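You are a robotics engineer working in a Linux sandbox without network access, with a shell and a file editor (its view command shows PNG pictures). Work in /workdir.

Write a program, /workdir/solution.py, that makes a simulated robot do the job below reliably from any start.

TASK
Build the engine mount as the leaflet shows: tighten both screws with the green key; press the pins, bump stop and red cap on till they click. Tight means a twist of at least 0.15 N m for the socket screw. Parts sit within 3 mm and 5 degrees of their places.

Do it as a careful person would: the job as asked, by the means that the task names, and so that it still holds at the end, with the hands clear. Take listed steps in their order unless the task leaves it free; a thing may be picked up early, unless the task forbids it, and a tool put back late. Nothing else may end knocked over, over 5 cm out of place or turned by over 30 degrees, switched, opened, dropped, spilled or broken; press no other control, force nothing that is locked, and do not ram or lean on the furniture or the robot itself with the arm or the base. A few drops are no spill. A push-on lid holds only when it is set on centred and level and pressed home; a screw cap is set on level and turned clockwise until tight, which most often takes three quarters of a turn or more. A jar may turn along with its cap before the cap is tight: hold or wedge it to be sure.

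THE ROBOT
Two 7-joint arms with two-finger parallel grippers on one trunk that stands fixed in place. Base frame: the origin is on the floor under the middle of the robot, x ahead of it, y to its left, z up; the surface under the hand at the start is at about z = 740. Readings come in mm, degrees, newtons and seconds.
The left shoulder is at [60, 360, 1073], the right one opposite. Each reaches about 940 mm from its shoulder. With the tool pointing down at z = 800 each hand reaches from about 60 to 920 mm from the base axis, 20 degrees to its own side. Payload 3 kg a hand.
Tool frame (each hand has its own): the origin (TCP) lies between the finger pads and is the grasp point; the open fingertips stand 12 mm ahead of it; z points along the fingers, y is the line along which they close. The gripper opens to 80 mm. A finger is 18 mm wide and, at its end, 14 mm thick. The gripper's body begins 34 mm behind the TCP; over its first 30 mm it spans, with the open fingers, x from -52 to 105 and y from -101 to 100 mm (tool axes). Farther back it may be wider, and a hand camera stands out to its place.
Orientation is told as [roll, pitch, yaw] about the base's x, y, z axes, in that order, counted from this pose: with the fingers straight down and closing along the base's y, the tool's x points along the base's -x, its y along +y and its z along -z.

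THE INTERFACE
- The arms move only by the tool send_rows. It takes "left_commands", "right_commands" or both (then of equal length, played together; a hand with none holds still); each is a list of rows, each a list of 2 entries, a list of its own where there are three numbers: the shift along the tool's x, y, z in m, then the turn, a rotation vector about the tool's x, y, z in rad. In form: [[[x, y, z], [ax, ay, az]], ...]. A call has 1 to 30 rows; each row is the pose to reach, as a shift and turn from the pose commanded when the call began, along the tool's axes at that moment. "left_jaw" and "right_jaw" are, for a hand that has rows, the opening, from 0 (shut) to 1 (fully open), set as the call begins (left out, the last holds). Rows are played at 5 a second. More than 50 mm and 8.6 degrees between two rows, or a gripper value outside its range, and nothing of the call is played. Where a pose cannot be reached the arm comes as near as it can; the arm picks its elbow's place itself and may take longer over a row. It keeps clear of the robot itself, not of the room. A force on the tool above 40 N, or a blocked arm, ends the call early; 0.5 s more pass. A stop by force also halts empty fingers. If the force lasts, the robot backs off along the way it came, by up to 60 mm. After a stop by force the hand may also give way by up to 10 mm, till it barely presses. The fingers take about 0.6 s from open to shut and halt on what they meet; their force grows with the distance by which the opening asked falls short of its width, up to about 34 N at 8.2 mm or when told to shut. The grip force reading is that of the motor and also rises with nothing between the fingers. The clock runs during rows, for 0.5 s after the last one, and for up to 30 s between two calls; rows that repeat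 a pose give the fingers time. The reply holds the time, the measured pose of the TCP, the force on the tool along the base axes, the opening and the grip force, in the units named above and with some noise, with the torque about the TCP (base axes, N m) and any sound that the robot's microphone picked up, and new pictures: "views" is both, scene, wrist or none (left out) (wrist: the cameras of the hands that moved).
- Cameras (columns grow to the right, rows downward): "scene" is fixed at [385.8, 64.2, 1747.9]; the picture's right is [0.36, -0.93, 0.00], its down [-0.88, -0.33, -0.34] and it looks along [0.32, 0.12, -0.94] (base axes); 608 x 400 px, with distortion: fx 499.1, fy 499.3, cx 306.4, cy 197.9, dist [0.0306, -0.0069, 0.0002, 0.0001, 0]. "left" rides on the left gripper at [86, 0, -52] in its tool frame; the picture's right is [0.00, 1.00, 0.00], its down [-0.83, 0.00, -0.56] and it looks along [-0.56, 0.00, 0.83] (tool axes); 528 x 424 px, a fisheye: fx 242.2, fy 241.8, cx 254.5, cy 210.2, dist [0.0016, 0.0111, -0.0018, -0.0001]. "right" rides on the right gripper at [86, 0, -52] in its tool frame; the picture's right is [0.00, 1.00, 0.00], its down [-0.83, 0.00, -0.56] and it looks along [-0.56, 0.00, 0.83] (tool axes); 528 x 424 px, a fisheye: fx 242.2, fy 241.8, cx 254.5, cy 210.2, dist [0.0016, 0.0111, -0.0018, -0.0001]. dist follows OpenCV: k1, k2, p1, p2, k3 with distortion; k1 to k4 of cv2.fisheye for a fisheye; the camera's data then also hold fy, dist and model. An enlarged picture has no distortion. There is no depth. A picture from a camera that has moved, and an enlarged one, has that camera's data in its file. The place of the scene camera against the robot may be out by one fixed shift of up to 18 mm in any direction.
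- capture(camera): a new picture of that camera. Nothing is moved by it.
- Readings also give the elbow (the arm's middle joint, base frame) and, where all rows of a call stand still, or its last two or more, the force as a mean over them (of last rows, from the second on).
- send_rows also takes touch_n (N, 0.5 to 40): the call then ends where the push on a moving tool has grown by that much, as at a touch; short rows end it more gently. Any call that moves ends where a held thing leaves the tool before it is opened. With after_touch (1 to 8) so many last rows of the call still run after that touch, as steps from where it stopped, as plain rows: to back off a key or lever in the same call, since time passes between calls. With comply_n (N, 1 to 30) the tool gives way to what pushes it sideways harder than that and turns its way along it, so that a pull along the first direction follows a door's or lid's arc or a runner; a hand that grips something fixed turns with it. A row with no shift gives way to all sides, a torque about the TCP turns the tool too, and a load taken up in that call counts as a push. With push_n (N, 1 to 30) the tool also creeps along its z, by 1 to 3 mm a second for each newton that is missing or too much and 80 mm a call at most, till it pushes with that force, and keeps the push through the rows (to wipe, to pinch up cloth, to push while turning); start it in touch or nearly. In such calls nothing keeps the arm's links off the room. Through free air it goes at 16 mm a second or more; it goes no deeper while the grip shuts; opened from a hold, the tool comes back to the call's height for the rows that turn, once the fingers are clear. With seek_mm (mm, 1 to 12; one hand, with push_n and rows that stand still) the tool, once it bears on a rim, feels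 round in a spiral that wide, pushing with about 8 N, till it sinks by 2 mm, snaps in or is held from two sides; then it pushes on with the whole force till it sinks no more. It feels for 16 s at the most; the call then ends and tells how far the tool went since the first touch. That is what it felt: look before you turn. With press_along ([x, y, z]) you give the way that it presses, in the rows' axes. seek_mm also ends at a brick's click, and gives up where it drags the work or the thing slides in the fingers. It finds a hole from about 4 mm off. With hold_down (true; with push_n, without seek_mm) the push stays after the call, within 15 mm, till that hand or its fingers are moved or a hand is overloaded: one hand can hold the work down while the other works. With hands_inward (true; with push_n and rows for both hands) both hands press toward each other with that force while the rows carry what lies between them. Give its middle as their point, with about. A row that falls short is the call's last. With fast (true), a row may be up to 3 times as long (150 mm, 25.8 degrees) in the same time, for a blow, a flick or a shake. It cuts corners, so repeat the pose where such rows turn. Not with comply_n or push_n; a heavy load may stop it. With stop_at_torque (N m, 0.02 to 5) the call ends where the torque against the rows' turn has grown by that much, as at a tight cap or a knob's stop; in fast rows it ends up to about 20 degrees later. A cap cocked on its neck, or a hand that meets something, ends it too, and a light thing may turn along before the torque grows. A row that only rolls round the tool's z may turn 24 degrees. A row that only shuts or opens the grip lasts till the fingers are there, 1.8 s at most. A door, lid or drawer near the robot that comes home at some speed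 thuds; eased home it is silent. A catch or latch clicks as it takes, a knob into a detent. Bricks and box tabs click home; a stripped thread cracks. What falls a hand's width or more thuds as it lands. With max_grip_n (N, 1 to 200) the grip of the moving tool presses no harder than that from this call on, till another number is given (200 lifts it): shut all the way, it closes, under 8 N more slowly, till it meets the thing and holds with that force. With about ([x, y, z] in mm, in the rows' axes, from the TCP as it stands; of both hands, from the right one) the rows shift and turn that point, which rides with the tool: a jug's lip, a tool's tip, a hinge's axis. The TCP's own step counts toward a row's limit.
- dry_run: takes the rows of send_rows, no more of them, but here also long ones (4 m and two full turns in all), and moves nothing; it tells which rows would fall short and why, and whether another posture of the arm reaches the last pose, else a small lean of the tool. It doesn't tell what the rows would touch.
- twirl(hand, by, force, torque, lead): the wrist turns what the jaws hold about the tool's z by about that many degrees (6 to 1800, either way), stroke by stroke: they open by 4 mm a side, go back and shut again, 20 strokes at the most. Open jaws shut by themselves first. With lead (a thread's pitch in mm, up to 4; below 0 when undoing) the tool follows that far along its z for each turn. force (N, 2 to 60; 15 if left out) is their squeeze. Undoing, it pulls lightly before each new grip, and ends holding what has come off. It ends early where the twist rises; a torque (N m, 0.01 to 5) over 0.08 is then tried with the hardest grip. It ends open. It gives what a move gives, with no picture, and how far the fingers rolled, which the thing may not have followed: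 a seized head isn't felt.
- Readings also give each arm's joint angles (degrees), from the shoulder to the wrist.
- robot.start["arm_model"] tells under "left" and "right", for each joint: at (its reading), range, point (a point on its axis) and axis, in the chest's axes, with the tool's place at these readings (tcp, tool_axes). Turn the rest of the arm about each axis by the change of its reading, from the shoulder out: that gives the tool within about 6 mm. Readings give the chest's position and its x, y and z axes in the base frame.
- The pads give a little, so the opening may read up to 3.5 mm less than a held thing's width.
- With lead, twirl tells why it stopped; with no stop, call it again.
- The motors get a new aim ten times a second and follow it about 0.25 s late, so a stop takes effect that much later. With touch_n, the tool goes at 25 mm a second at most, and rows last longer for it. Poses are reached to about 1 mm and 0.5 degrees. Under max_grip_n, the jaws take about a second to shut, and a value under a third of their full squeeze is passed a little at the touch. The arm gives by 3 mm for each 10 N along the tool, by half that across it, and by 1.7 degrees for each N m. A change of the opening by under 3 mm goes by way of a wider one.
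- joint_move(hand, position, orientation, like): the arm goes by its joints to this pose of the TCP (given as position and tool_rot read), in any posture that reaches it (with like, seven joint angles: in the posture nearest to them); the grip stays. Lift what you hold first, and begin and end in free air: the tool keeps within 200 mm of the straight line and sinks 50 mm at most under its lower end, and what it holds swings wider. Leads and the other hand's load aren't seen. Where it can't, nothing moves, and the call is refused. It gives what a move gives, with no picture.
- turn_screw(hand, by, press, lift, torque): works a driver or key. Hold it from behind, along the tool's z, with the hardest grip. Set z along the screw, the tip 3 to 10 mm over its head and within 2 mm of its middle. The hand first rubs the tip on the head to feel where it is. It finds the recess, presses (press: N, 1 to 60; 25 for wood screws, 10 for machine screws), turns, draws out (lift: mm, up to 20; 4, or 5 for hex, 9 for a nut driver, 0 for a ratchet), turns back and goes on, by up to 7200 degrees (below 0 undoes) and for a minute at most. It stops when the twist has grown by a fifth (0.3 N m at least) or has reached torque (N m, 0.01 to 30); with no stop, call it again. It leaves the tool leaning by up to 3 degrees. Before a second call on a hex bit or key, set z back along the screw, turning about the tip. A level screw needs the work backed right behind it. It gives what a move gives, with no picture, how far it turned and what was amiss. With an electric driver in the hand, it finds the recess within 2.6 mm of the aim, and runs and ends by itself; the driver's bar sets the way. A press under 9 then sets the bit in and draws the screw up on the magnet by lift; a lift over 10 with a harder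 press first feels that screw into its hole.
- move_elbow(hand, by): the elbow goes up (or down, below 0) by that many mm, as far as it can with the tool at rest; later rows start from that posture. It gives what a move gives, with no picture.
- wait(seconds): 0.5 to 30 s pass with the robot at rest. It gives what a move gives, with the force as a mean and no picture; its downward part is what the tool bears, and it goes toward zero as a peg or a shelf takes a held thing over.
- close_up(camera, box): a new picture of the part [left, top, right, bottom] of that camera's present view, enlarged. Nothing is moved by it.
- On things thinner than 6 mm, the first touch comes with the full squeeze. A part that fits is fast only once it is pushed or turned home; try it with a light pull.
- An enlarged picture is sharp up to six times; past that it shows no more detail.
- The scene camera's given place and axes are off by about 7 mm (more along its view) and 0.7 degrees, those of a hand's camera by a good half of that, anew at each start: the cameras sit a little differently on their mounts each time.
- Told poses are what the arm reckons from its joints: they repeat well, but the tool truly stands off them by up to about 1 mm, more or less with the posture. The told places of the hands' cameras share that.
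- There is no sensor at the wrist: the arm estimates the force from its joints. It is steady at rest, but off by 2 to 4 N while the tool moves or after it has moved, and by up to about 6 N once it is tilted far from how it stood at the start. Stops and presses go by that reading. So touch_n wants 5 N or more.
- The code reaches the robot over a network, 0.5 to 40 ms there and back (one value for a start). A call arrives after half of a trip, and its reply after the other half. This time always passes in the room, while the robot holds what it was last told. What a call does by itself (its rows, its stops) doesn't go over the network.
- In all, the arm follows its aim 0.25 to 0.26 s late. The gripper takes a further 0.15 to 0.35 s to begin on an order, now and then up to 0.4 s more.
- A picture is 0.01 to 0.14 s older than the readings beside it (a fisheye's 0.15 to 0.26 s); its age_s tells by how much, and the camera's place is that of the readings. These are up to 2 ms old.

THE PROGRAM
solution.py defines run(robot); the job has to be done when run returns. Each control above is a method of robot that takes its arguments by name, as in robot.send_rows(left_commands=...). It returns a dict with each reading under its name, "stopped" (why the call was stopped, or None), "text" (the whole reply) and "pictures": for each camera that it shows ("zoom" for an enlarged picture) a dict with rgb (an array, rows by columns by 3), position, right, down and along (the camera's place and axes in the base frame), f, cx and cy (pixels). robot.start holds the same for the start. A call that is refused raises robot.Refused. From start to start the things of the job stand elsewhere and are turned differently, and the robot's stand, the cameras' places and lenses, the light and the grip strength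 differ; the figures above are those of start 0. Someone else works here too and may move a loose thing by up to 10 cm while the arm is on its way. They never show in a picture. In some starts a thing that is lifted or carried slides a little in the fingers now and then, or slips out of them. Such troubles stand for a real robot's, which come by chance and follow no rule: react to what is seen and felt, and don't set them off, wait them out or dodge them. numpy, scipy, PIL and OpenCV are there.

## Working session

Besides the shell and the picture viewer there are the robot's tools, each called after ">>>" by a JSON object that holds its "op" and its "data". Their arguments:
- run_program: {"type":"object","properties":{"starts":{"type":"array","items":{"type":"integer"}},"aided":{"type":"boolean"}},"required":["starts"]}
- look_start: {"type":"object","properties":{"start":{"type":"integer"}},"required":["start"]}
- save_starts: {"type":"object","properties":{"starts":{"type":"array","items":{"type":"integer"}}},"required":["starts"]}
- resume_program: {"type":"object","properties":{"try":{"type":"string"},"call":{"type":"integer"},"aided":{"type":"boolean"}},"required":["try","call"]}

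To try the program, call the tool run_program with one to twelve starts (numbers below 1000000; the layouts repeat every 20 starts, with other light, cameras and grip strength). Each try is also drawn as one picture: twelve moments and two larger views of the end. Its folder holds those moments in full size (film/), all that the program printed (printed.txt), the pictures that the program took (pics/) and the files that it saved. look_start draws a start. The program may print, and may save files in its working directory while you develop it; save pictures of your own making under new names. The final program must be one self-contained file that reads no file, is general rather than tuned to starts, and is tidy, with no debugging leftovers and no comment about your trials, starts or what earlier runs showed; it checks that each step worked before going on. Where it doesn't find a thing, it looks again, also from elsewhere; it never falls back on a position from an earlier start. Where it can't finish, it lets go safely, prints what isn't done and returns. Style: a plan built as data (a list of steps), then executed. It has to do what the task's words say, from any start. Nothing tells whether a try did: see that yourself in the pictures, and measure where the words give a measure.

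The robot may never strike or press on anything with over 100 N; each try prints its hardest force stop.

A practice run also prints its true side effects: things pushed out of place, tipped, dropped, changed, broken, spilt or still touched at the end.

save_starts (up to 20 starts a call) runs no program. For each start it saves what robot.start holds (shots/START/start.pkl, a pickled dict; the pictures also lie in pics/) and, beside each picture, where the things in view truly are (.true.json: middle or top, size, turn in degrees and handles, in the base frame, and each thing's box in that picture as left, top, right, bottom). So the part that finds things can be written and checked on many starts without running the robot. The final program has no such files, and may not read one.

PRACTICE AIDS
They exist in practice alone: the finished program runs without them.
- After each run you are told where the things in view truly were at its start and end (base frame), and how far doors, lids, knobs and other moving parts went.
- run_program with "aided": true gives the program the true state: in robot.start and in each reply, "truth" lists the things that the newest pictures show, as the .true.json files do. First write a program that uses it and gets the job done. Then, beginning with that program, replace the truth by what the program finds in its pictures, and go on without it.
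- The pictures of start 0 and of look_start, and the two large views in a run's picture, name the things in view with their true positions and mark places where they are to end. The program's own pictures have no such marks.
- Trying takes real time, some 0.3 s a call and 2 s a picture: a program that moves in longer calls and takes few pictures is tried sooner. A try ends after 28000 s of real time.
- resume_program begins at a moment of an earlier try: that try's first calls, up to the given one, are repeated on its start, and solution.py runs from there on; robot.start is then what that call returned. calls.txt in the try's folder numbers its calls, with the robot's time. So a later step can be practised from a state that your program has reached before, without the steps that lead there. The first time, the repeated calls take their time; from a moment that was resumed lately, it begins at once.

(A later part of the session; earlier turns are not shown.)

```bash
cd /workdir && cat src/10_geometry.py src/20_pictures.py
```

```text
import contextlib
import itertools
from dataclasses import dataclass, field, replace
from functools import cached_property

import cv2
import numpy as np
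from scipy import ndimage
from scipy.optimize import least_squares
from scipy.spatial.transform import Rotation

UP = np.array([0.0, 0.0, 1.0])
CUBE = np.array(list(itertools.product((-1.0, 1.0), repeat=3)))
TABLE = 740.0
SHOULDER = {"left": np.array([60.0, 360.0, 1073.0]), "right": np.array([60.0, -360.0, 1073.0])}


class Trouble(Exception):
    """A step did not work out."""


# ---------------------------------------------------------------- geometry

def unit(v):
    return v / np.linalg.norm(v, axis=-1, keepdims=True)


def dot(a, b):
    return (a * b).sum(-1)


def wrap(angle, period=360.0):
    return (angle + period / 2) % period - period / 2


def bearing(v):
    return np.degrees(np.arctan2(v[..., 1], v[..., 0]))


def spin(degrees):
    """The rotation about the vertical."""
    return Rotation.from_euler("z", degrees, degrees=True).as_matrix()


def turned(rotvec):
    return Rotation.from_rotvec(rotvec, degrees=True).as_matrix()


def rotation_vector(matrix):
    return Rotation.from_matrix(matrix).as_rotvec(degrees=True)


def at_height(point, z):
    return np.array([point[0], point[1], z], float)


@dataclass
class Pose:
    position: np.ndarray
    axes: np.ndarray = field(default_factory=lambda: np.eye(3))

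    def outward(self, points):
        return self.position + np.asarray(points, float) @ self.axes.T

    def inward(self, points):
        return (np.asarray(points, float) - self.position) @ self.axes

    def carrying(self, inner):
        """A pose given in this frame, in the frame around it."""
        return Pose(self.outward(inner.position), self.axes @ inner.axes)

    def relative(self, outer):
        """A pose given in the frame around this one, in this frame."""
        return Pose(self.inward(outer.position), self.axes.T @ outer.axes)

    def changed(self, change):
        return self.carrying(Pose(change[:3], turned(change[3:])))

    def spun(self, degrees):
        return Pose(self.position, self.axes @ spin(degrees))

    def at(self, point):
        """The pose of a point of this frame."""
        return Pose(self.outward(point), self.axes)

    @property
    def yaw(self):
        return float(bearing(self.axes[:, 0]))

    @property
    def tilt(self):
        return float(np.degrees(np.arccos(np.clip(self.axes[2, 2], -1, 1))))


def tool_axes(heading, lean):
    """Tool axes (columns) with level jaws: the camera lies toward the heading, and the fingers lean that way."""
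    heading, lean = np.broadcast_arrays(np.radians(heading), np.radians(lean))
    way = np.stack([np.cos(heading), np.sin(heading), np.zeros_like(heading)], -1)
    cos, sin = np.cos(lean)[..., None], np.sin(lean)[..., None]
    x, z = way * cos + UP * sin, way * sin - UP * cos
    return np.stack([x, np.cross(z, x), z], -1)


def posture(side, tcp, heading, lean):
    """The wrist's distance from the shoulder and the joint angles, with the elbow at its highest."""
    upper, fore, wrist_offset, tool_length = 326.6, 392.8, 88.0, 207.0
    tcp, heading = np.asarray(tcp, float), np.asarray(heading, float)
    if side == "left":
        tcp, heading = tcp * [1, -1, 1], 360 - heading
    axes = tool_axes(heading, lean)
    x, z = axes[..., 0], axes[..., 2]
    flange = tcp - SHOULDER["right"] - tool_length * z
    forearm, out = unit(flange * [1, 1, 0]) + 0.3 * UP, 0.0
    for _ in range(12):
        out = unit(out + 2 * (forearm - dot(forearm, z)[..., None] * z))
        wrist = flange - wrist_offset * out
        span = np.linalg.norm(wrist, axis=-1)
        radial, rise = unit(wrist * [1, 1, 0]), np.arcsin(wrist[..., 2] / span)
        at_wrist = np.arccos(np.clip((span ** 2 + fore ** 2 - upper ** 2) / (2 * span * fore), -1, 1))
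        slope = rise - at_wrist - np.radians(12.1)
        forearm = radial * np.cos(slope)[..., None] + UP * np.sin(slope)[..., None]
    at_shoulder = np.arccos(np.clip((span ** 2 + upper ** 2 - fore ** 2) / (2 * span * upper), -1, 1))
    elbow_axis, wrist_axis = np.cross(UP, radial), np.cross(out, z)
    q1 = bearing(radial)
    q2 = 75.4 - np.degrees(rise + at_shoulder)
    q4 = 90 - np.degrees(slope) - q2
    q5 = np.degrees(np.arctan2(dot(np.cross(elbow_axis, wrist_axis), forearm), dot(elbow_axis, wrist_axis)))
    q6 = np.degrees(np.arctan2(dot(forearm, out), dot(forearm, z)))
    q7 = np.degrees(np.arctan2(dot(np.cross(x, out), z), -dot(out, x)))
    q7 = q1 + 180 - heading + wrap(q7 - (q1 + 180 - heading))
    return span, np.stack([q1, q2, 0 * q1, q4, q5, q6, q7], -1)


def ease(side, tcp, heading, lean):
    """How well the arm takes a pose: below 0 not at all, from 2 on with room to spare."""
    span, q = posture(side, tcp, heading, lean)
    roll = q[..., 0] + 180 - (heading if side == "right" else 360 - heading)
    elbow_out = np.minimum.reduce([(roll + 222) / 10, (lean - 10) / 10 + 0 * roll, np.full_like(span, 0.9)])
    return np.minimum.reduce([(714 - span) / 8, (q[..., 5] - 2) / 10, np.maximum((q[..., 6] + 205) / 10, elbow_out),
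                              (115 - q[..., 6]) / 10, (130 - np.abs(q[..., 4])) / 20, np.full_like(span, 3.0)])


def route(side, start, goal, loaded):
    """The easiest sweep about the shoulder between two (x, y, z, heading, lean); a loaded hand keeps its lean."""
    def polar(stance):
        offset = stance[:3] - SHOULDER[side]
        return np.array([np.hypot(*offset[:2]), bearing(offset), stance[2], stance[3] - bearing(offset), stance[4]])

    first, last = polar(np.asarray(start, float)), polar(np.asarray(goal, float))
    corners = [np.linspace(first, last, 4)]
    for reach in (first[0], last[0], *range(560, 830, 30)):
        for lean in (first[4], last[4]) + (() if loaded else (0, 10, -10)):
            corners.append(np.linspace(first, last, 4))
            corners[-1][1:3, 0], corners[-1][1:3, 3], corners[-1][1:3, 4] = reach, (first[3], last[3]), lean
    corners = np.array(corners)
    shares = np.linspace(0, 1, 13)[1:, None]
    paths = np.concatenate([corners[:, [i]] + shares * (corners[:, [i + 1]] - corners[:, [i]]) for i in range(3)], 1)
    reach, angle, z, heading, lean = np.moveaxis(paths, -1, 0)
    x, y = SHOULDER[side][:2, None, None] + reach * [np.cos(np.radians(angle)), np.sin(np.radians(angle))]
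    eases = np.minimum(ease(side, np.stack([x, y, z], -1), heading + angle, lean), 1.5)
    detour = np.abs(np.diff(corners, axis=1)).sum(1) @ [0.0005, 0, 0, 0, 0.002]
    best = int(np.argmax(eases.min(1) + 0.3 * eases.mean(1) - detour))
    return np.stack([x, y, z, heading + angle, lean], -1)[best]


# ---------------------------------------------------------------- pictures

# The logarithms of red and of blue over green, less those of the table top.
PALETTE = {"table": (0, 0), "grey": (0.11, 0.10), "yellow": (0.28, -0.4), "red": (1.1, 0), "orange": (1.05, -0.65),
           "green": (-0.65, -0.4), "blue": (-0.7, 0.95)}


def tint(rgb):
    levels = np.log(cv2.GaussianBlur(rgb, (0, 0), 1.2) + 6)
    return levels[..., [0, 2]] - levels[..., [1]]


class Picture:
    """A picture with its camera.

    mount corrects the camera's told place (a shift and a turn in its own axes); blocks are boxes that hide things;
    table_tint is how this camera renders the table top.
    """

    def __init__(self, data, mount=(0, 0, 0, 0, 0, 0), blocks=(), table_tint=None):
        self.data, self.blocks, self.table_tint, self.gradients = data, list(blocks), table_tint, {}
        self.rgb = np.asarray(data["rgb"], np.float32)
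        told = np.column_stack([data["right"], data["down"], data["along"]])
        self.position = np.asarray(data["position"], float) + told @ mount[:3]
        self.axes = told @ turned(mount[3:])

    def project(self, points):
        data = self.data
        local = (np.asarray(points, float) - self.position) @ self.axes
        if data.get("model") == "fisheye":
            off_axis = np.hypot(local[..., 0], local[..., 1]) + 1e-9
            angle = np.arctan2(off_axis, local[..., 2])
            bent = angle * (1 + sum(k * angle ** (2 * i + 2) for i, k in enumerate(data["dist"])))
            flat = local[..., :2] * (bent / off_axis)[..., None]
        else:
            flat = local[..., :2] / np.maximum(local[..., 2:], 1e-3)
        return flat * [data["f"], data.get("fy", data["f"])] + [data["cx"], data["cy"]]

    def covers(self, pixels, border=2):
        rows, columns = self.rgb.shape[:2]
        return np.all((pixels >= border) & (pixels <= [columns - 1 - border, rows - 1 - border]), axis=-1)

    def sees(self, points, blocks=()):
        seen = self.covers(self.project(points), 4)
        for pose, low, high in [*self.blocks, *blocks]:
            eye = pose.inward(self.position)
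            way = (pose.inward(points[seen]) - eye + 1e-9).T
            first, second = (low - eye)[:, None] / way, (high - eye)[:, None] / way
            enters, leaves = np.minimum(first, second).max(0), np.maximum(first, second).min(0)
            seen[seen] = ~((enters < leaves) & (enters < 1) & (leaves > 0))
        return seen

    def sample(self, pixels, image=None):
        """The image's values at these pixels (rows by columns by 2)."""
        image = self.rgb if image is None else image
        return cv2.remap(image, pixels.astype(np.float32), None, cv2.INTER_LINEAR, borderMode=cv2.BORDER_REPLICATE)

    @cached_property
    def colours(self):
        """For each pixel, the number of the nearest colour in the palette."""
        shades = np.array(list(PALETTE.values()), np.float32)
        return (((tint(self.rgb) - self.table_tint)[..., None, :] - shades) ** 2).sum(-1).argmin(-1)

    def shows(self, colour, points):
        """How much of that colour the picture has at these points (rows by columns by 3)."""
        return self.sample(self.project(points), np.float32(self.colours == list(PALETTE).index(colour)))

    def contrast(self, pixels, normals, signs, blur):
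        """The step across each edge point, in grey levels; a sign tells on which side it must be brighter."""
        blur = round(max(blur, 0.8) * 4) / 4
        if blur not in self.gradients:
            soft = cv2.GaussianBlur(self.rgb, (0, 0), blur)
            self.gradients[blur] = [cv2.Sobel(soft, -1, *order) * blur * 2.5 / 8 for order in ((1, 0), (0, 1))]
        by_column, by_row = (self.sample(pixels, image) for image in self.gradients[blur])
        across = by_column * normals[..., :1] + by_row * normals[..., 1:]
        along = by_row * normals[..., :1] - by_column * normals[..., 1:]
        step = np.where(signs == 0, np.sqrt((across ** 2).mean(-1)), signs * across.mean(-1))
        return np.maximum(step - 0.5 * np.sqrt((along ** 2).mean(-1)), 0)


# ---------------------------------------------------------------- fitting edge models to pictures
# A shape is a function of the eye's place that gives its visible edge points: rows of (point, tangent, sign).
# Outlines run anticlockwise as seen; sign +1 means brighter outside, -1 brighter inside, 0 either.

def circle(centre, radius, sign=0, toward=None, spread=90):
    """A level circle, or the arc of it that lies toward a point."""
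    middle, spread = (0, 180) if toward is None else (bearing(toward - np.asarray(centre, float)), spread)
    count = max(6, int((24 + 3 * radius) * spread / 180))
    angle = np.radians(middle + spread * (2 * np.arange(count) + 1 - count) / count)
    cos, sin, zero = np.cos(angle), np.sin(angle), np.zeros(count)
    return np.column_stack([centre + radius * np.stack([cos, sin, zero], 1), -sin, cos, zero, zero + sign])


def line(start, end, sign=0, pitch=2.0):
    start, end = np.asarray(start, float), np.asarray(end, float)
    count = max(3, int(np.linalg.norm(end - start) / pitch))
    points = start + (end - start) * ((np.arange(count) + 0.5) / count)[:, None]
    return np.column_stack([points, np.tile([*unit(end - start), sign], (count, 1))])


def rectangle(low, high, z, sign=0, pitch=2.0):
    corners = [(low[0], low[1], z), (high[0], low[1], z), (high[0], high[1], z), (low[0], high[1], z)]
    return np.vstack([line(a, b, sign, pitch) for a, b in zip(corners, corners[1:] + corners[:1])])


def outline(profile, eye, sign=0, pitch=1.0):
    """The silhouette of a convex turned body, given by the (radius, height) corners of its profile."""
    angle = np.linspace(0, 2 * np.pi, 72, endpoint=False)
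    rims = [np.column_stack([r * np.cos(angle), r * np.sin(angle), 0 * angle + z]) for r, z in profile]
    return silhouette(np.vstack(rims), eye, sign, pitch)


def silhouette(points, eye, sign=0, pitch=1.0):
    """The silhouette of the convex body round these points."""
    toward = unit(eye - points.mean(0))
    right = unit(np.cross(UP, toward) + [1e-6, 0, 0])
    flat = (points - eye) @ np.column_stack([right, np.cross(toward, right)]) / ((eye - points) @ toward)[:, None]
    hull = points[cv2.convexHull(flat.astype(np.float32), returnPoints=False).ravel()]
    hull = np.vstack([hull, hull[:1]])
    steps = np.diff(hull, axis=0)
    run = np.concatenate([[0], np.cumsum(np.linalg.norm(steps - np.outer(steps @ toward, toward), axis=1))])
    ticks = np.arange(pitch / 2, run[-1], pitch)
    return np.column_stack([*(np.interp(ticks, run, column) for column in hull.T),
                            unit(steps[np.searchsorted(run, ticks) - 1]), 0 * ticks + sign])


def behind_cylinder(edges, eye, radius, low, high, centre=(0, 0)):
    """Which edge points an upright cylinder hides."""
    shares = np.linspace(0.003, 0.45, 60)[:, None, None]
    on_the_way = edges[:, :3] + (eye - edges[:, :3]) * shares
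    inside = np.linalg.norm(on_the_way[..., :2] - centre, axis=-1) < radius
    return (inside & (on_the_way[..., 2] > low) & (on_the_way[..., 2] < high)).any(0)


def placed(shape, pose):
    """A shape that has this pose in the frame in which it is fitted."""
    def moved(eye):
        edges = shape(pose.inward(eye))
        return np.column_stack([pose.outward(edges[:, :3]), edges[:, 3:6] @ pose.axes.T, edges[:, 6]])

    return moved


def edge_pixels(picture, pose, edges):
    pixels = picture.project(pose.outward(edges[:, :3]))
    tangents = unit(picture.project(pose.outward(edges[:, :3] + 0.01 * edges[:, 3:6])) - pixels)
    return pixels, tangents[:, ::-1] * [-1, 1]


def visible_edges(shape, picture, pose):
    edges = shape(pose.inward(picture.position))
    return edges[picture.sees(pose.outward(edges[:, :3]))]


def pixel_size(picture, point):
    """Millimetres to a pixel at this point."""
    return 1 / np.linalg.norm(picture.project(point + picture.axes[:, 0]) - picture.project(point))


def search(shape, picture, poses, shifts, step=1.0):
    """The best of these poses, each shifted by these vectors."""
    blur = 0.6 * step / pixel_size(picture, poses[0].position)
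    best = (0.0, poses[len(poses) // 2])
    for trial in poses:
        edges = visible_edges(shape, picture, trial)
        if len(edges) < 8:
            continue
        normals = edge_pixels(picture, trial, edges)[1]
        pixels = picture.project(trial.outward(edges[:, :3]) + shifts[:, None])
        contrast = picture.contrast(pixels, normals, edges[:, 6], blur)
        scores = (contrast / (contrast + 12)).mean(1)
        if scores.max() > best[0]:
            best = (scores.max(), Pose(trial.position + shifts[scores.argmax()], trial.axes))
    return best[1]


def grid(ranges, step, axes=np.eye(3)):
    """Shifts within these ranges along these axes."""
    ticks = [np.arange(-int(reach / step), int(reach / step) + 1) * step for reach in ranges]
    return np.stack(np.meshgrid(*ticks), -1).reshape(-1, 3) @ axes.T


def nearest_edges(picture, pose, edges, reach):
    """Where each edge point shows in the picture, its normal there, and how clear it is (0 to 1)."""
    pixels, normals = edge_pixels(picture, pose, edges)
    offsets = np.arange(-np.ceil(reach) - 1, np.ceil(reach) + 1.1, 0.5)
    contrast = picture.contrast(pixels[:, None] + normals[:, None] * offsets[:, None], normals[:, None],
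                                edges[:, 6:], 1.0)
    before, here, after = contrast[:, :-2], contrast[:, 1:-1], contrast[:, 2:]
    worth = np.where((here > before) & (here >= after), here / (here + 25), 0) / (1 + (offsets[1:-1] / reach) ** 2)
    row, peak = np.arange(len(edges)), worth.argmax(1)
    before, here, after = before[row, peak], here[row, peak], after[row, peak]
    offset = offsets[1:-1][peak] + 0.25 * (after - before) / np.maximum(2 * here - before - after, 1e-3)
    clarity = np.where(worth[row, peak] > 0, here ** 2 / (here ** 2 + 8 ** 2), 0)
    return pixels + normals * offset[:, None], normals, clarity


def refine(shape, pictures, pose, doubt, reach=1.0, prior=None):
    """Draws a pose onto the edges near it.

    doubt is how far it may lie from the prior (mm along, degrees about the prior's axes). Gives the pose and the
    share of its edge points that the pictures confirm.
    """
    prior, doubt = prior or pose, np.maximum(doubt, 1e-3)
    change = np.concatenate([prior.inward(pose.position), rotation_vector(prior.axes.T @ pose.axes)])
    confirmed = 0.0
    for share in (1, 1, 0.6, 0.4, 0.3, 0.3):
        pose = prior.changed(change)
        normal, pull, hits = np.diag(doubt ** -2.0), -change * doubt ** -2.0, []
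        for picture in pictures:
            edges = visible_edges(shape, picture, pose)
            if len(edges) < 8:
                continue
            window = max(share * reach / pixel_size(picture, pose.position), 1.5)
            found, normals, clarity = nearest_edges(picture, pose, edges, window)
            pixels = picture.project(pose.outward(edges[:, :3]))
            slopes = np.column_stack([
                dot(picture.project(prior.changed(change + nudge).outward(edges[:, :3])) - pixels, normals) / 0.01
                for nudge in 0.01 * np.eye(6)])
            gaps = dot(found - pixels, normals)
            weights = clarity / (1 + (2 * gaps / window) ** 2) ** 2
            normal += slopes.T @ (slopes * weights[:, None])
            pull += slopes.T @ (gaps * weights)
            hits.append(clarity * (np.abs(gaps) < 0.7 * window))
        if not hits:
            return pose, 0.0
        change, confirmed = change + np.linalg.solve(normal, pull), np.concatenate(hits).mean()
    return prior.changed(change), confirmed
```

```bash
cd /workdir && cat src/30_shapes.py src/40_hand.py
```

```text
# ---------------------------------------------------------------- the things
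# Each thing has its origin in the middle of the face that it rests on; x runs across a long thing, y along it.

POSTS = np.array([[0, 45, 0], [0, -45, 0]], float)
POST_TOP = 72.0
BOLTS = np.array([[x, y, 13.3] for x in (-43, 43) for y in (-106, 106)], float)
TRAY_HOLES = np.array([[x, y, 16] for x in (-24, 24) for y in (-44, 0, 44)], float)
PIN_HOLES = np.array([[-53, 48, 13], [-53, -48, 13]], float)
STOP_HOLE = np.array([-53, 16, 13], float)
STUD = np.array([-53, -18, 13], float)
STAND_TOP = 28.0
HANDLE = 86.0
SOCKET_DEPTH = 6.7


def round_shape(radius, sign=0):
    return lambda eye: circle((0, 0, 0), radius, sign)


def fixture_shape(eye):
    return np.vstack([circle(bolt, 2.2, 1) for bolt in BOLTS])


def finger_shape(eye):
    """The faces of the shut fingers' pads that the hand's camera sees, in the tool's frame."""
    return np.vstack([line((8.8, -8.25, -4), (8.8, -8.25, 9), pitch=0.5), line((8.8, 8.25, -4), (8.8, 8.25, 9), pitch=0.5)])


def tray_shape(eye):
    return rectangle((-40, -60), (40, 60), 16)


def stand_shape(eye):
    return rectangle((-16, -16), (16, 16), STAND_TOP, pitch=1.0)


def post_shape(eye):
    return np.vstack([circle((0, 0, 0), 6.0), circle((0, 0, 0), 4.25)])


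def stud_shape(eye):
    return circle((0, 0, 0), 3.5)


def ring_shape(eye):
    return np.vstack([outline([(18.9, 0), (19.85, 1), (19.85, 9), (18.9, 10)], eye, 1), circle((0, 0, 10), 8.3)])


def bush_shape(eye):
    rim = outline([(13.1, 0), (14, 0.9), (14, 31.1), (13.1, 32)], eye, pitch=1.5)
    return np.vstack([circle((0, 0, 32), 12.7, 1), circle((0, 0, 32), 9.2, -1), rim[rim[:, 2] < 30]])


def arm_shape(eye):
    deck = [line((-71, -60, 13), (-22, -60, 13)), line((-22, 60, 13), (-71, 60, 13)), line((-71, 60, 13), (-71, -60, 13))]
    deck = np.vstack(deck + [circle(hole, 5.1) for hole in (*PIN_HOLES, STOP_HOLE)])
    for post in POSTS:
        deck = deck[~behind_cylinder(deck, eye, 22.5, 0, 32, post[:2])]
    return np.vstack([deck] + [circle(post + 32 * UP, radius) for post in POSTS for radius in (16, 21)])


def plate_shape(eye):
    corners = np.array(list(itertools.product((-19, 19), (-66, 66), (0, 5))), float)
    return np.vstack([silhouette(corners, eye, pitch=2.0)] + [circle(post + 5 * UP, 5.2) for post in POSTS])


def pegged(profile, length, eye, sign, pitch):
    """The silhouette of a turned body with a peg under it."""
    radius = profile[0][0]
    body, peg = outline(profile, eye, sign, pitch), outline([(3.3, -length), (4, 0.7 - length), (4, 0)], eye, sign, pitch)
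    return np.vstack([body[~behind_cylinder(body, 2 * body[:, :3] - eye, 4, -length, 0)],
                      peg[~behind_cylinder(peg, eye, radius + 0.2, -0.2, 8)]])


def hole_shape(eye):
    return np.vstack([circle((0, 0, 0), 5.2), circle((0, 0, -1), 4.2)])


def bore_shape(eye):
    """A post's bore, as it shows through the plate's hole."""
    return circle((0, 0, -5.7), 3.55)


def screw_shape(eye):
    return np.vstack([pegged([(6.4, 0), (6.4, 7.6), (6.0, 8)], 12, eye, 1, 0.5), circle((0, 0, 7.8), 6.2, 0, eye, 60),
                      circle((0, 0, 8), 3.7, 1, eye, 60)])


def head_shape(eye):
    edges = screw_shape(eye)
    return edges[edges[:, 2] >= 0]


def pin_shape(eye):
    return np.vstack([pegged([(6.5, 0), (6.5, 12.7), (3, 19)], 10, eye, 0, 0.7), circle((0, 0, 19), 3.0)])


def stop_shape(eye):
    return pegged([(13, 0), (13, 10.5), (9, 18.7), (5, 20.8)], 10, eye, 0, 1.0)


def cap_shape(eye):
    return outline([(7, 0), (7.5, 0.5), (7.5, 18.2), (5, 21)], eye, 0, 0.7)


def key_shape(eye):
    corners = np.array(list(itertools.product((-3.6, 3.6), (-29.6, 29.6), (HANDLE - 4.6, HANDLE + 4.6))))
    rounding = 5.4 * unit(np.array(list(itertools.product((-1, 0, 1), repeat=3))) + 1e-9)
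    hexagon = [(3.35 * np.sin(angle), 3.35 * np.cos(angle)) for angle in np.radians(range(0, 360, 60))]
    shaft = silhouette(np.array([(*corner, z) for corner in hexagon for z in (0, HANDLE)]), eye, 1, 0.7)
    shaft = shaft[~behind_cylinder(shaft, eye, 14, HANDLE - 10, HANDLE + 10) & (shaft[:, 2] < HANDLE - 12)]
    return np.vstack([silhouette((corners[:, None] + rounding).reshape(-1, 3), eye, 0, 1.5), shaft])


@dataclass
class Body:
    """An upright prism: a rectangle of these half sizes, grown by a radius. Its top's colour helps to find it."""
    top: float
    half: tuple = (0, 0)
    radius: float = 0
    centre: tuple = (0, 0)
    colour: str = None
    hole: float = 0
    low: float = 0

    def distance(self, points):
        beyond = np.abs(points[..., :2] - self.centre) - self.half
        return np.linalg.norm(np.maximum(beyond, 0), axis=-1) + np.minimum(beyond.max(-1), 0) - self.radius


@dataclass(frozen=True)
class Grip:
    """A way to hold a thing, in its frame.

    width is the gap between the fingers, tip the height of their ends, turn the hand's heading and place the TCP's.
    """
    width: float
    tip: float
    turn: float = 0
    drawback: float = 0
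    place: tuple = (0, 0)
    leans: range = range(-10, 50, 5)

    def point(self, lean):
        """Where the TCP is."""
        return at_height(self.place, self.tip + 12 * np.cos(np.radians(lean)) + 8.8 * abs(np.sin(np.radians(lean))))


@dataclass(eq=False)
class Kind:
    """period is the turn after which it looks the same (0 if it is round); peg is how far it reaches below its origin."""
    name: str
    shape: object
    bodies: list
    period: int = 0
    grips: tuple = ()
    peg: float = 0

    @property
    def height(self):
        return max(body.top for body in self.bodies)

    @property
    def radius(self):
        return max(np.linalg.norm(np.abs(body.centre) + body.half) + body.radius for body in self.bodies)


FIXTURE = Kind("fixture", fixture_shape, [
    Body(12, (52, 115)), Body(20, (42, 85)), Body(20, (22, 97)),
    *(Body(12, (4, 112), centre=(x, 0), colour="blue") for x in (-47, 47)),
    *(Body(12, (48, 7), centre=(0, y), colour="blue") for y in (-106, 106)),
    *(Body(POST_TOP, radius=7, centre=post[:2]) for post in POSTS)], 180)
TRAY = Kind("tray", tray_shape, [Body(16, (40, 60), colour="grey"), Body(6, (12, 82))], 180)
STAND = Kind("key stand", stand_shape, [Body(STAND_TOP, (16, 16)), Body(6, (12, 38))], 180)
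KEY = Kind("key", key_shape, [Body(96, (6, 32), 3, colour="green", low=76), Body(76, radius=3.5)], 180,
           tuple(Grip(70, 71.7, turn, leans=range(-40, -15, 5)) for turn in (0, 180)))
RING = Kind("ring", ring_shape, [Body(10, radius=20, colour="grey", hole=8)], 0, (Grip(40, 2), Grip(40, 4.5, 0, 0.3)))
BUSH = Kind("bush", bush_shape, [Body(32, radius=14, colour="grey", hole=7)], 0, (Grip(28, 14), Grip(28, 22, 0, 0.3)))
ARM = Kind("cast arm", arm_shape, [
    *(Body(32, radius=22, centre=post[:2], colour="grey", hole=15) for post in POSTS), Body(28, (10, 24)),
    Body(13, (24.5, 60), centre=(-46.5, 0), colour="grey"), Body(13, (12, 30), centre=(-20, 0)),
    Body(29, radius=4, centre=STUD[:2])], 360, (
    *(Grip(20, 15.5, turn, leans=range(-10, 40, 5)) for turn in (90, 270)),
    # Round an eye the hand reaches farther; one fingertip rests on the deck, so that the arm can't sag.
    *(Grip(44, 13.1, 45 * way, 0.35, (-4.6, -49.6 * way), range(20, 40, 5)) for way in (1, -1))))
PLATE = Kind("plate", plate_shape, [Body(5, (19, 66), colour="yellow"), Body(17, (7, 20))], 180,
             (Grip(40, 7), Grip(14, 7, 90), Grip(40, 7, 180), Grip(14, 7, 270)))
SCREW = Kind("screw", screw_shape, [Body(8, radius=6.5)], 0, (Grip(13, 1.8),), 12)
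PIN = Kind("pin", pin_shape, [Body(19, radius=6.5)], 0, (Grip(13, 3),), 10)
STOP = Kind("bump stop", stop_shape, [Body(15, radius=13, colour="orange"), Body(21, radius=9)], 0, (Grip(26, 2),), 10)
CAP = Kind("cap", cap_shape, [Body(15, radius=7.5, colour="red"), Body(21, radius=7.5)], 0,
           (Grip(15, 6), Grip(15, 11, 0, 0.3)))


@dataclass(eq=False)
class Thing:
    kind: Kind
    pose: Pose

    def clearance(self, points):
        """How far these points keep from it; a gap above it counts threefold."""
        local = self.pose.inward(points)
        return np.min([np.maximum(body.distance(local), 3 * (local[..., 2] - body.top))
                       for body in self.kind.bodies], axis=0)

    def blocks(self, margin=0.0):
        """Its bodies as boxes."""
        spans = [(body, np.add(body.half, body.radius + margin)) for body in self.kind.bodies]
        return [(self.pose, np.append(body.centre - span, body.low - margin), np.append(body.centre + span, body.top + margin))
                for body, span in spans]

    def rim(self):
        """Points round the tops of its bodies."""
        ways = np.array([spin(angle)[:2, 0] for angle in range(5, 360, 15)])
        return self.pose.outward([[*(body.centre + np.sign(way) * body.half + body.radius * way), body.top]
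                                  for body in self.kind.bodies for way in ways])

    def frame(self, margin):
        """The corners of the box round it."""
        return np.vstack([pose.outward(list(itertools.product(*zip(low, high)))) for pose, low, high in self.blocks(margin)])


# ---------------------------------------------------------------- the hands

class Hand:
    """One arm with its gripper and camera.

    aim is the commanded TCP; load is the thing in the fingers, hold the grip on it and held its pose in the tool's frame.
    """

    def __init__(self, robot, side):
        self.robot, self.side, self.reply = robot, side, robot.start
        self.aim, self.aim_axes = self.tcp, self.axes
        self.heading = 180 + wrap(bearing(self.axes[:, 0]) - 180)
        self.lean = np.degrees(np.arcsin(self.axes[2, 0]))
        self.mount, self.finger_offset, self.table_tint = np.zeros(6), np.zeros(3), None
        self.load = self.hold = self.held = None
        self.sounds = []
        first = Picture(robot.start["pictures"][side])
        self.lens = first.data
        self.camera_place = (first.position - self.tcp) @ self.axes
        self.camera_axes = self.axes.T @ first.axes

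    def reading(self, name):
        return np.array(self.reply[f"{self.side}_{name}"], float)

    @property
    def tcp(self):
        return self.reading("position")

    @property
    def axes(self):
        return Rotation.from_euler("xyz", self.reading("tool_rot"), degrees=True).as_matrix() @ np.diag([-1.0, 1, -1])

    @property
    def tool(self):
        return Pose(self.tcp, self.axes)

    @property
    def stance(self):
        return np.array([*self.aim, self.heading, self.lean])

    @property
    def width(self):
        return float(self.reading("width"))

    @property
    def force(self):
        return self.reading("contact_force")

    @property
    def load_pose(self):
        return self.tool.carrying(self.held)

    @property
    def upright_lean(self):
        """The lean at which the held thing is upright."""
        return np.degrees(np.arctan2(self.held.axes[0, 2], -self.held.axes[2, 2]))

    def holds(self):
        return self.load is not None and abs(self.width - self.hold.width + 1) < 4

    def tcp_for(self, position, heading=None, lean=None):
        """The TCP at which the held thing is at this place."""
        axes = self.axes if heading is None else tool_axes(heading, self.lean if lean is None else lean)
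        return position - axes @ self.held.position

    def play(self, poses, opening=None, **options):
        """Sends (tcp, axes) as rows; tells whether something stopped them."""
        for first in range(0, len(poses), 30):
            batch = poses[first:first + 30]
            rows = [[((tcp - self.aim) @ self.aim_axes / 1000).tolist(),
                     np.radians(rotation_vector(self.aim_axes.T @ axes)).tolist()] for tcp, axes in batch]
            call = {f"{self.side}_commands": rows, **options}
            if opening is not None:
                call[f"{self.side}_jaw"] = float(np.clip(opening / 80, 0, 1))
            self.reply = self.robot.send_rows(**call)
            self.sounds.append(self.reply.get("heard") or "")
            if self.reply["stopped"]:
                self.take_up(batch)
                return True
            self.aim, self.aim_axes = batch[-1]
        return False

    def take_up(self, poses):
        """Reckons the commanded pose after these rows were stopped."""
        if "on the row's line" in self.reply["stopped"]:
            poses = [(self.aim, self.aim_axes), *poses]
            shares = np.linspace(0, 1, 21)
            between = [(tcp + share * (next_tcp - tcp), axes @ turned(share * rotation_vector(axes.T @ next_axes)))
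                       for (tcp, axes), (next_tcp, next_axes) in zip(poses, poses[1:]) for share in shares]
            tcp, axes = self.tcp, self.axes
            self.aim, self.aim_axes = min(between, key=lambda pose: np.linalg.norm(pose[0] - tcp)
                                          + 2 * np.linalg.norm(rotation_vector(pose[1].T @ axes)))
        else:
            self.aim, self.aim_axes = self.tcp, self.axes

    def recentre(self):
        """In free air: draws the reckoned command toward the measured pose, so that errors don't add up."""
        share = np.clip(np.linalg.norm(self.tcp - self.aim) / 2, 0.4, 1)
        self.aim = self.aim + share * (self.tcp - self.aim)
        self.aim_axes = self.aim_axes @ turned(share * rotation_vector(self.aim_axes.T @ self.axes))

    def follow(self, path, step=40.0, turn=7.0, rest=1, **options):
        """Goes along a path of (x, y, z, heading, lean) at so many mm and degrees a row."""
        path = np.vstack([self.stance, path])
        gaps = np.diff(path, axis=0)
        rows = np.maximum(np.linalg.norm(gaps[:, :3], axis=1) / step, np.linalg.norm(gaps[:, 3:], axis=1) / turn)
        clock = np.concatenate([[0], np.cumsum(rows + 1e-6)])
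        ticks = np.linspace(0, clock[-1], int(np.ceil(clock[-1])) + 1)[1:]
        points = np.column_stack([np.interp(ticks, clock, column) for column in path.T])
        poses = [(point[:3], tool_axes(*point[3:])) for point in points]
        stopped = self.play(poses + poses[-1:] * rest, **options)
        self.heading, self.lean = path[-1, 3:]
        if stopped:
            self.heading += wrap(bearing(self.aim_axes[:, 0]) - self.heading)
            self.lean = np.degrees(np.arcsin(self.aim_axes[2, 0]))
        return stopped

    def move(self, tcp, heading=None, lean=None, **options):
        heading = self.heading if heading is None else heading
        lean = self.lean if lean is None else lean
        return self.follow([[*tcp, heading, lean]], **options)

    def grip(self, opening, rows=4, **options):
        self.play([(self.aim, self.aim_axes)] * rows, opening=opening, **options)

    def turn_load(self, position, headings, **options):
        """Turns the held thing about the vertical through this place."""
        return self.follow([[*self.tcp_for(position, heading), heading, self.lean] for heading in headings], **options)

    def lower(self, position, force, straight=False, step=2.5):
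        """Lowers the held thing to a place, or straight down to its height, till it meets this force."""
        tcp = self.tcp_for(position)
        path = [at_height(self.tcp, tcp[2])] if straight else [at_height(tcp, self.aim[2]), tcp]
        touched = self.follow([[*point, self.heading, self.lean] for point in path], step, touch_n=force)
        note("lowered", touched, self.load_pose.position - position, hand=self)
        if not self.holds():
            raise Trouble(f"the {self.load.kind.name} slipped out of the fingers")
        return touched

    def feel_in(self, force):
        """Presses down, and feels round for the way in."""
        self.play([(self.aim, self.aim_axes)] * 3, push_n=force, seek_mm=3, press_along=(-UP @ self.aim_axes).tolist())
        self.aim, self.aim_axes = self.tcp, self.axes
        note("felt", hand=self, text=True)

    def look(self, points, blocks=()):
        """An enlarged picture of the hand's camera that holds these points, once the arm has settled."""
        self.reply = self.robot.wait(seconds=0.8)
        lens = dict(self.lens, position=self.tcp + self.axes @ self.camera_place)
        lens["right"], lens["down"], lens["along"] = (self.axes @ self.camera_axes).T
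        pixels = Picture(lens, self.mount).project(points).reshape(-1, 2)
        size = np.array(self.lens["rgb"].shape[1::-1])
        middle = (pixels.min(0) + pixels.max(0)) / 2
        half = np.maximum(np.ptp(pixels, axis=0) / 2, 30)
        low, high = np.clip(middle - half, 0, size - 30), np.clip(middle + half, 30, size)
        reply = self.robot.close_up(camera=self.side, box=[int(v) for v in (*low, *high)])
        data = dict(reply["pictures"]["zoom"], position=lens["position"])
        return Picture(data, self.mount, [*self.blocks(), *blocks], self.table_tint)

    def blocks(self):
        """The fingers and the palm as boxes, a little enlarged."""
        tool, half = self.tool.at(self.finger_offset), self.width / 2
        boxes = [((-10, half - 1.2, -7), (10, half + 15, 12.5)), ((-11.5, half + 7, -34), (11.5, half + 26, -5)),
                 ((-20, 0, -100), (20, 103, -32))]
        return [(tool, *np.sort(np.array(box) * [1, way, 1], axis=0)) for box in boxes for way in (1, -1)]
```

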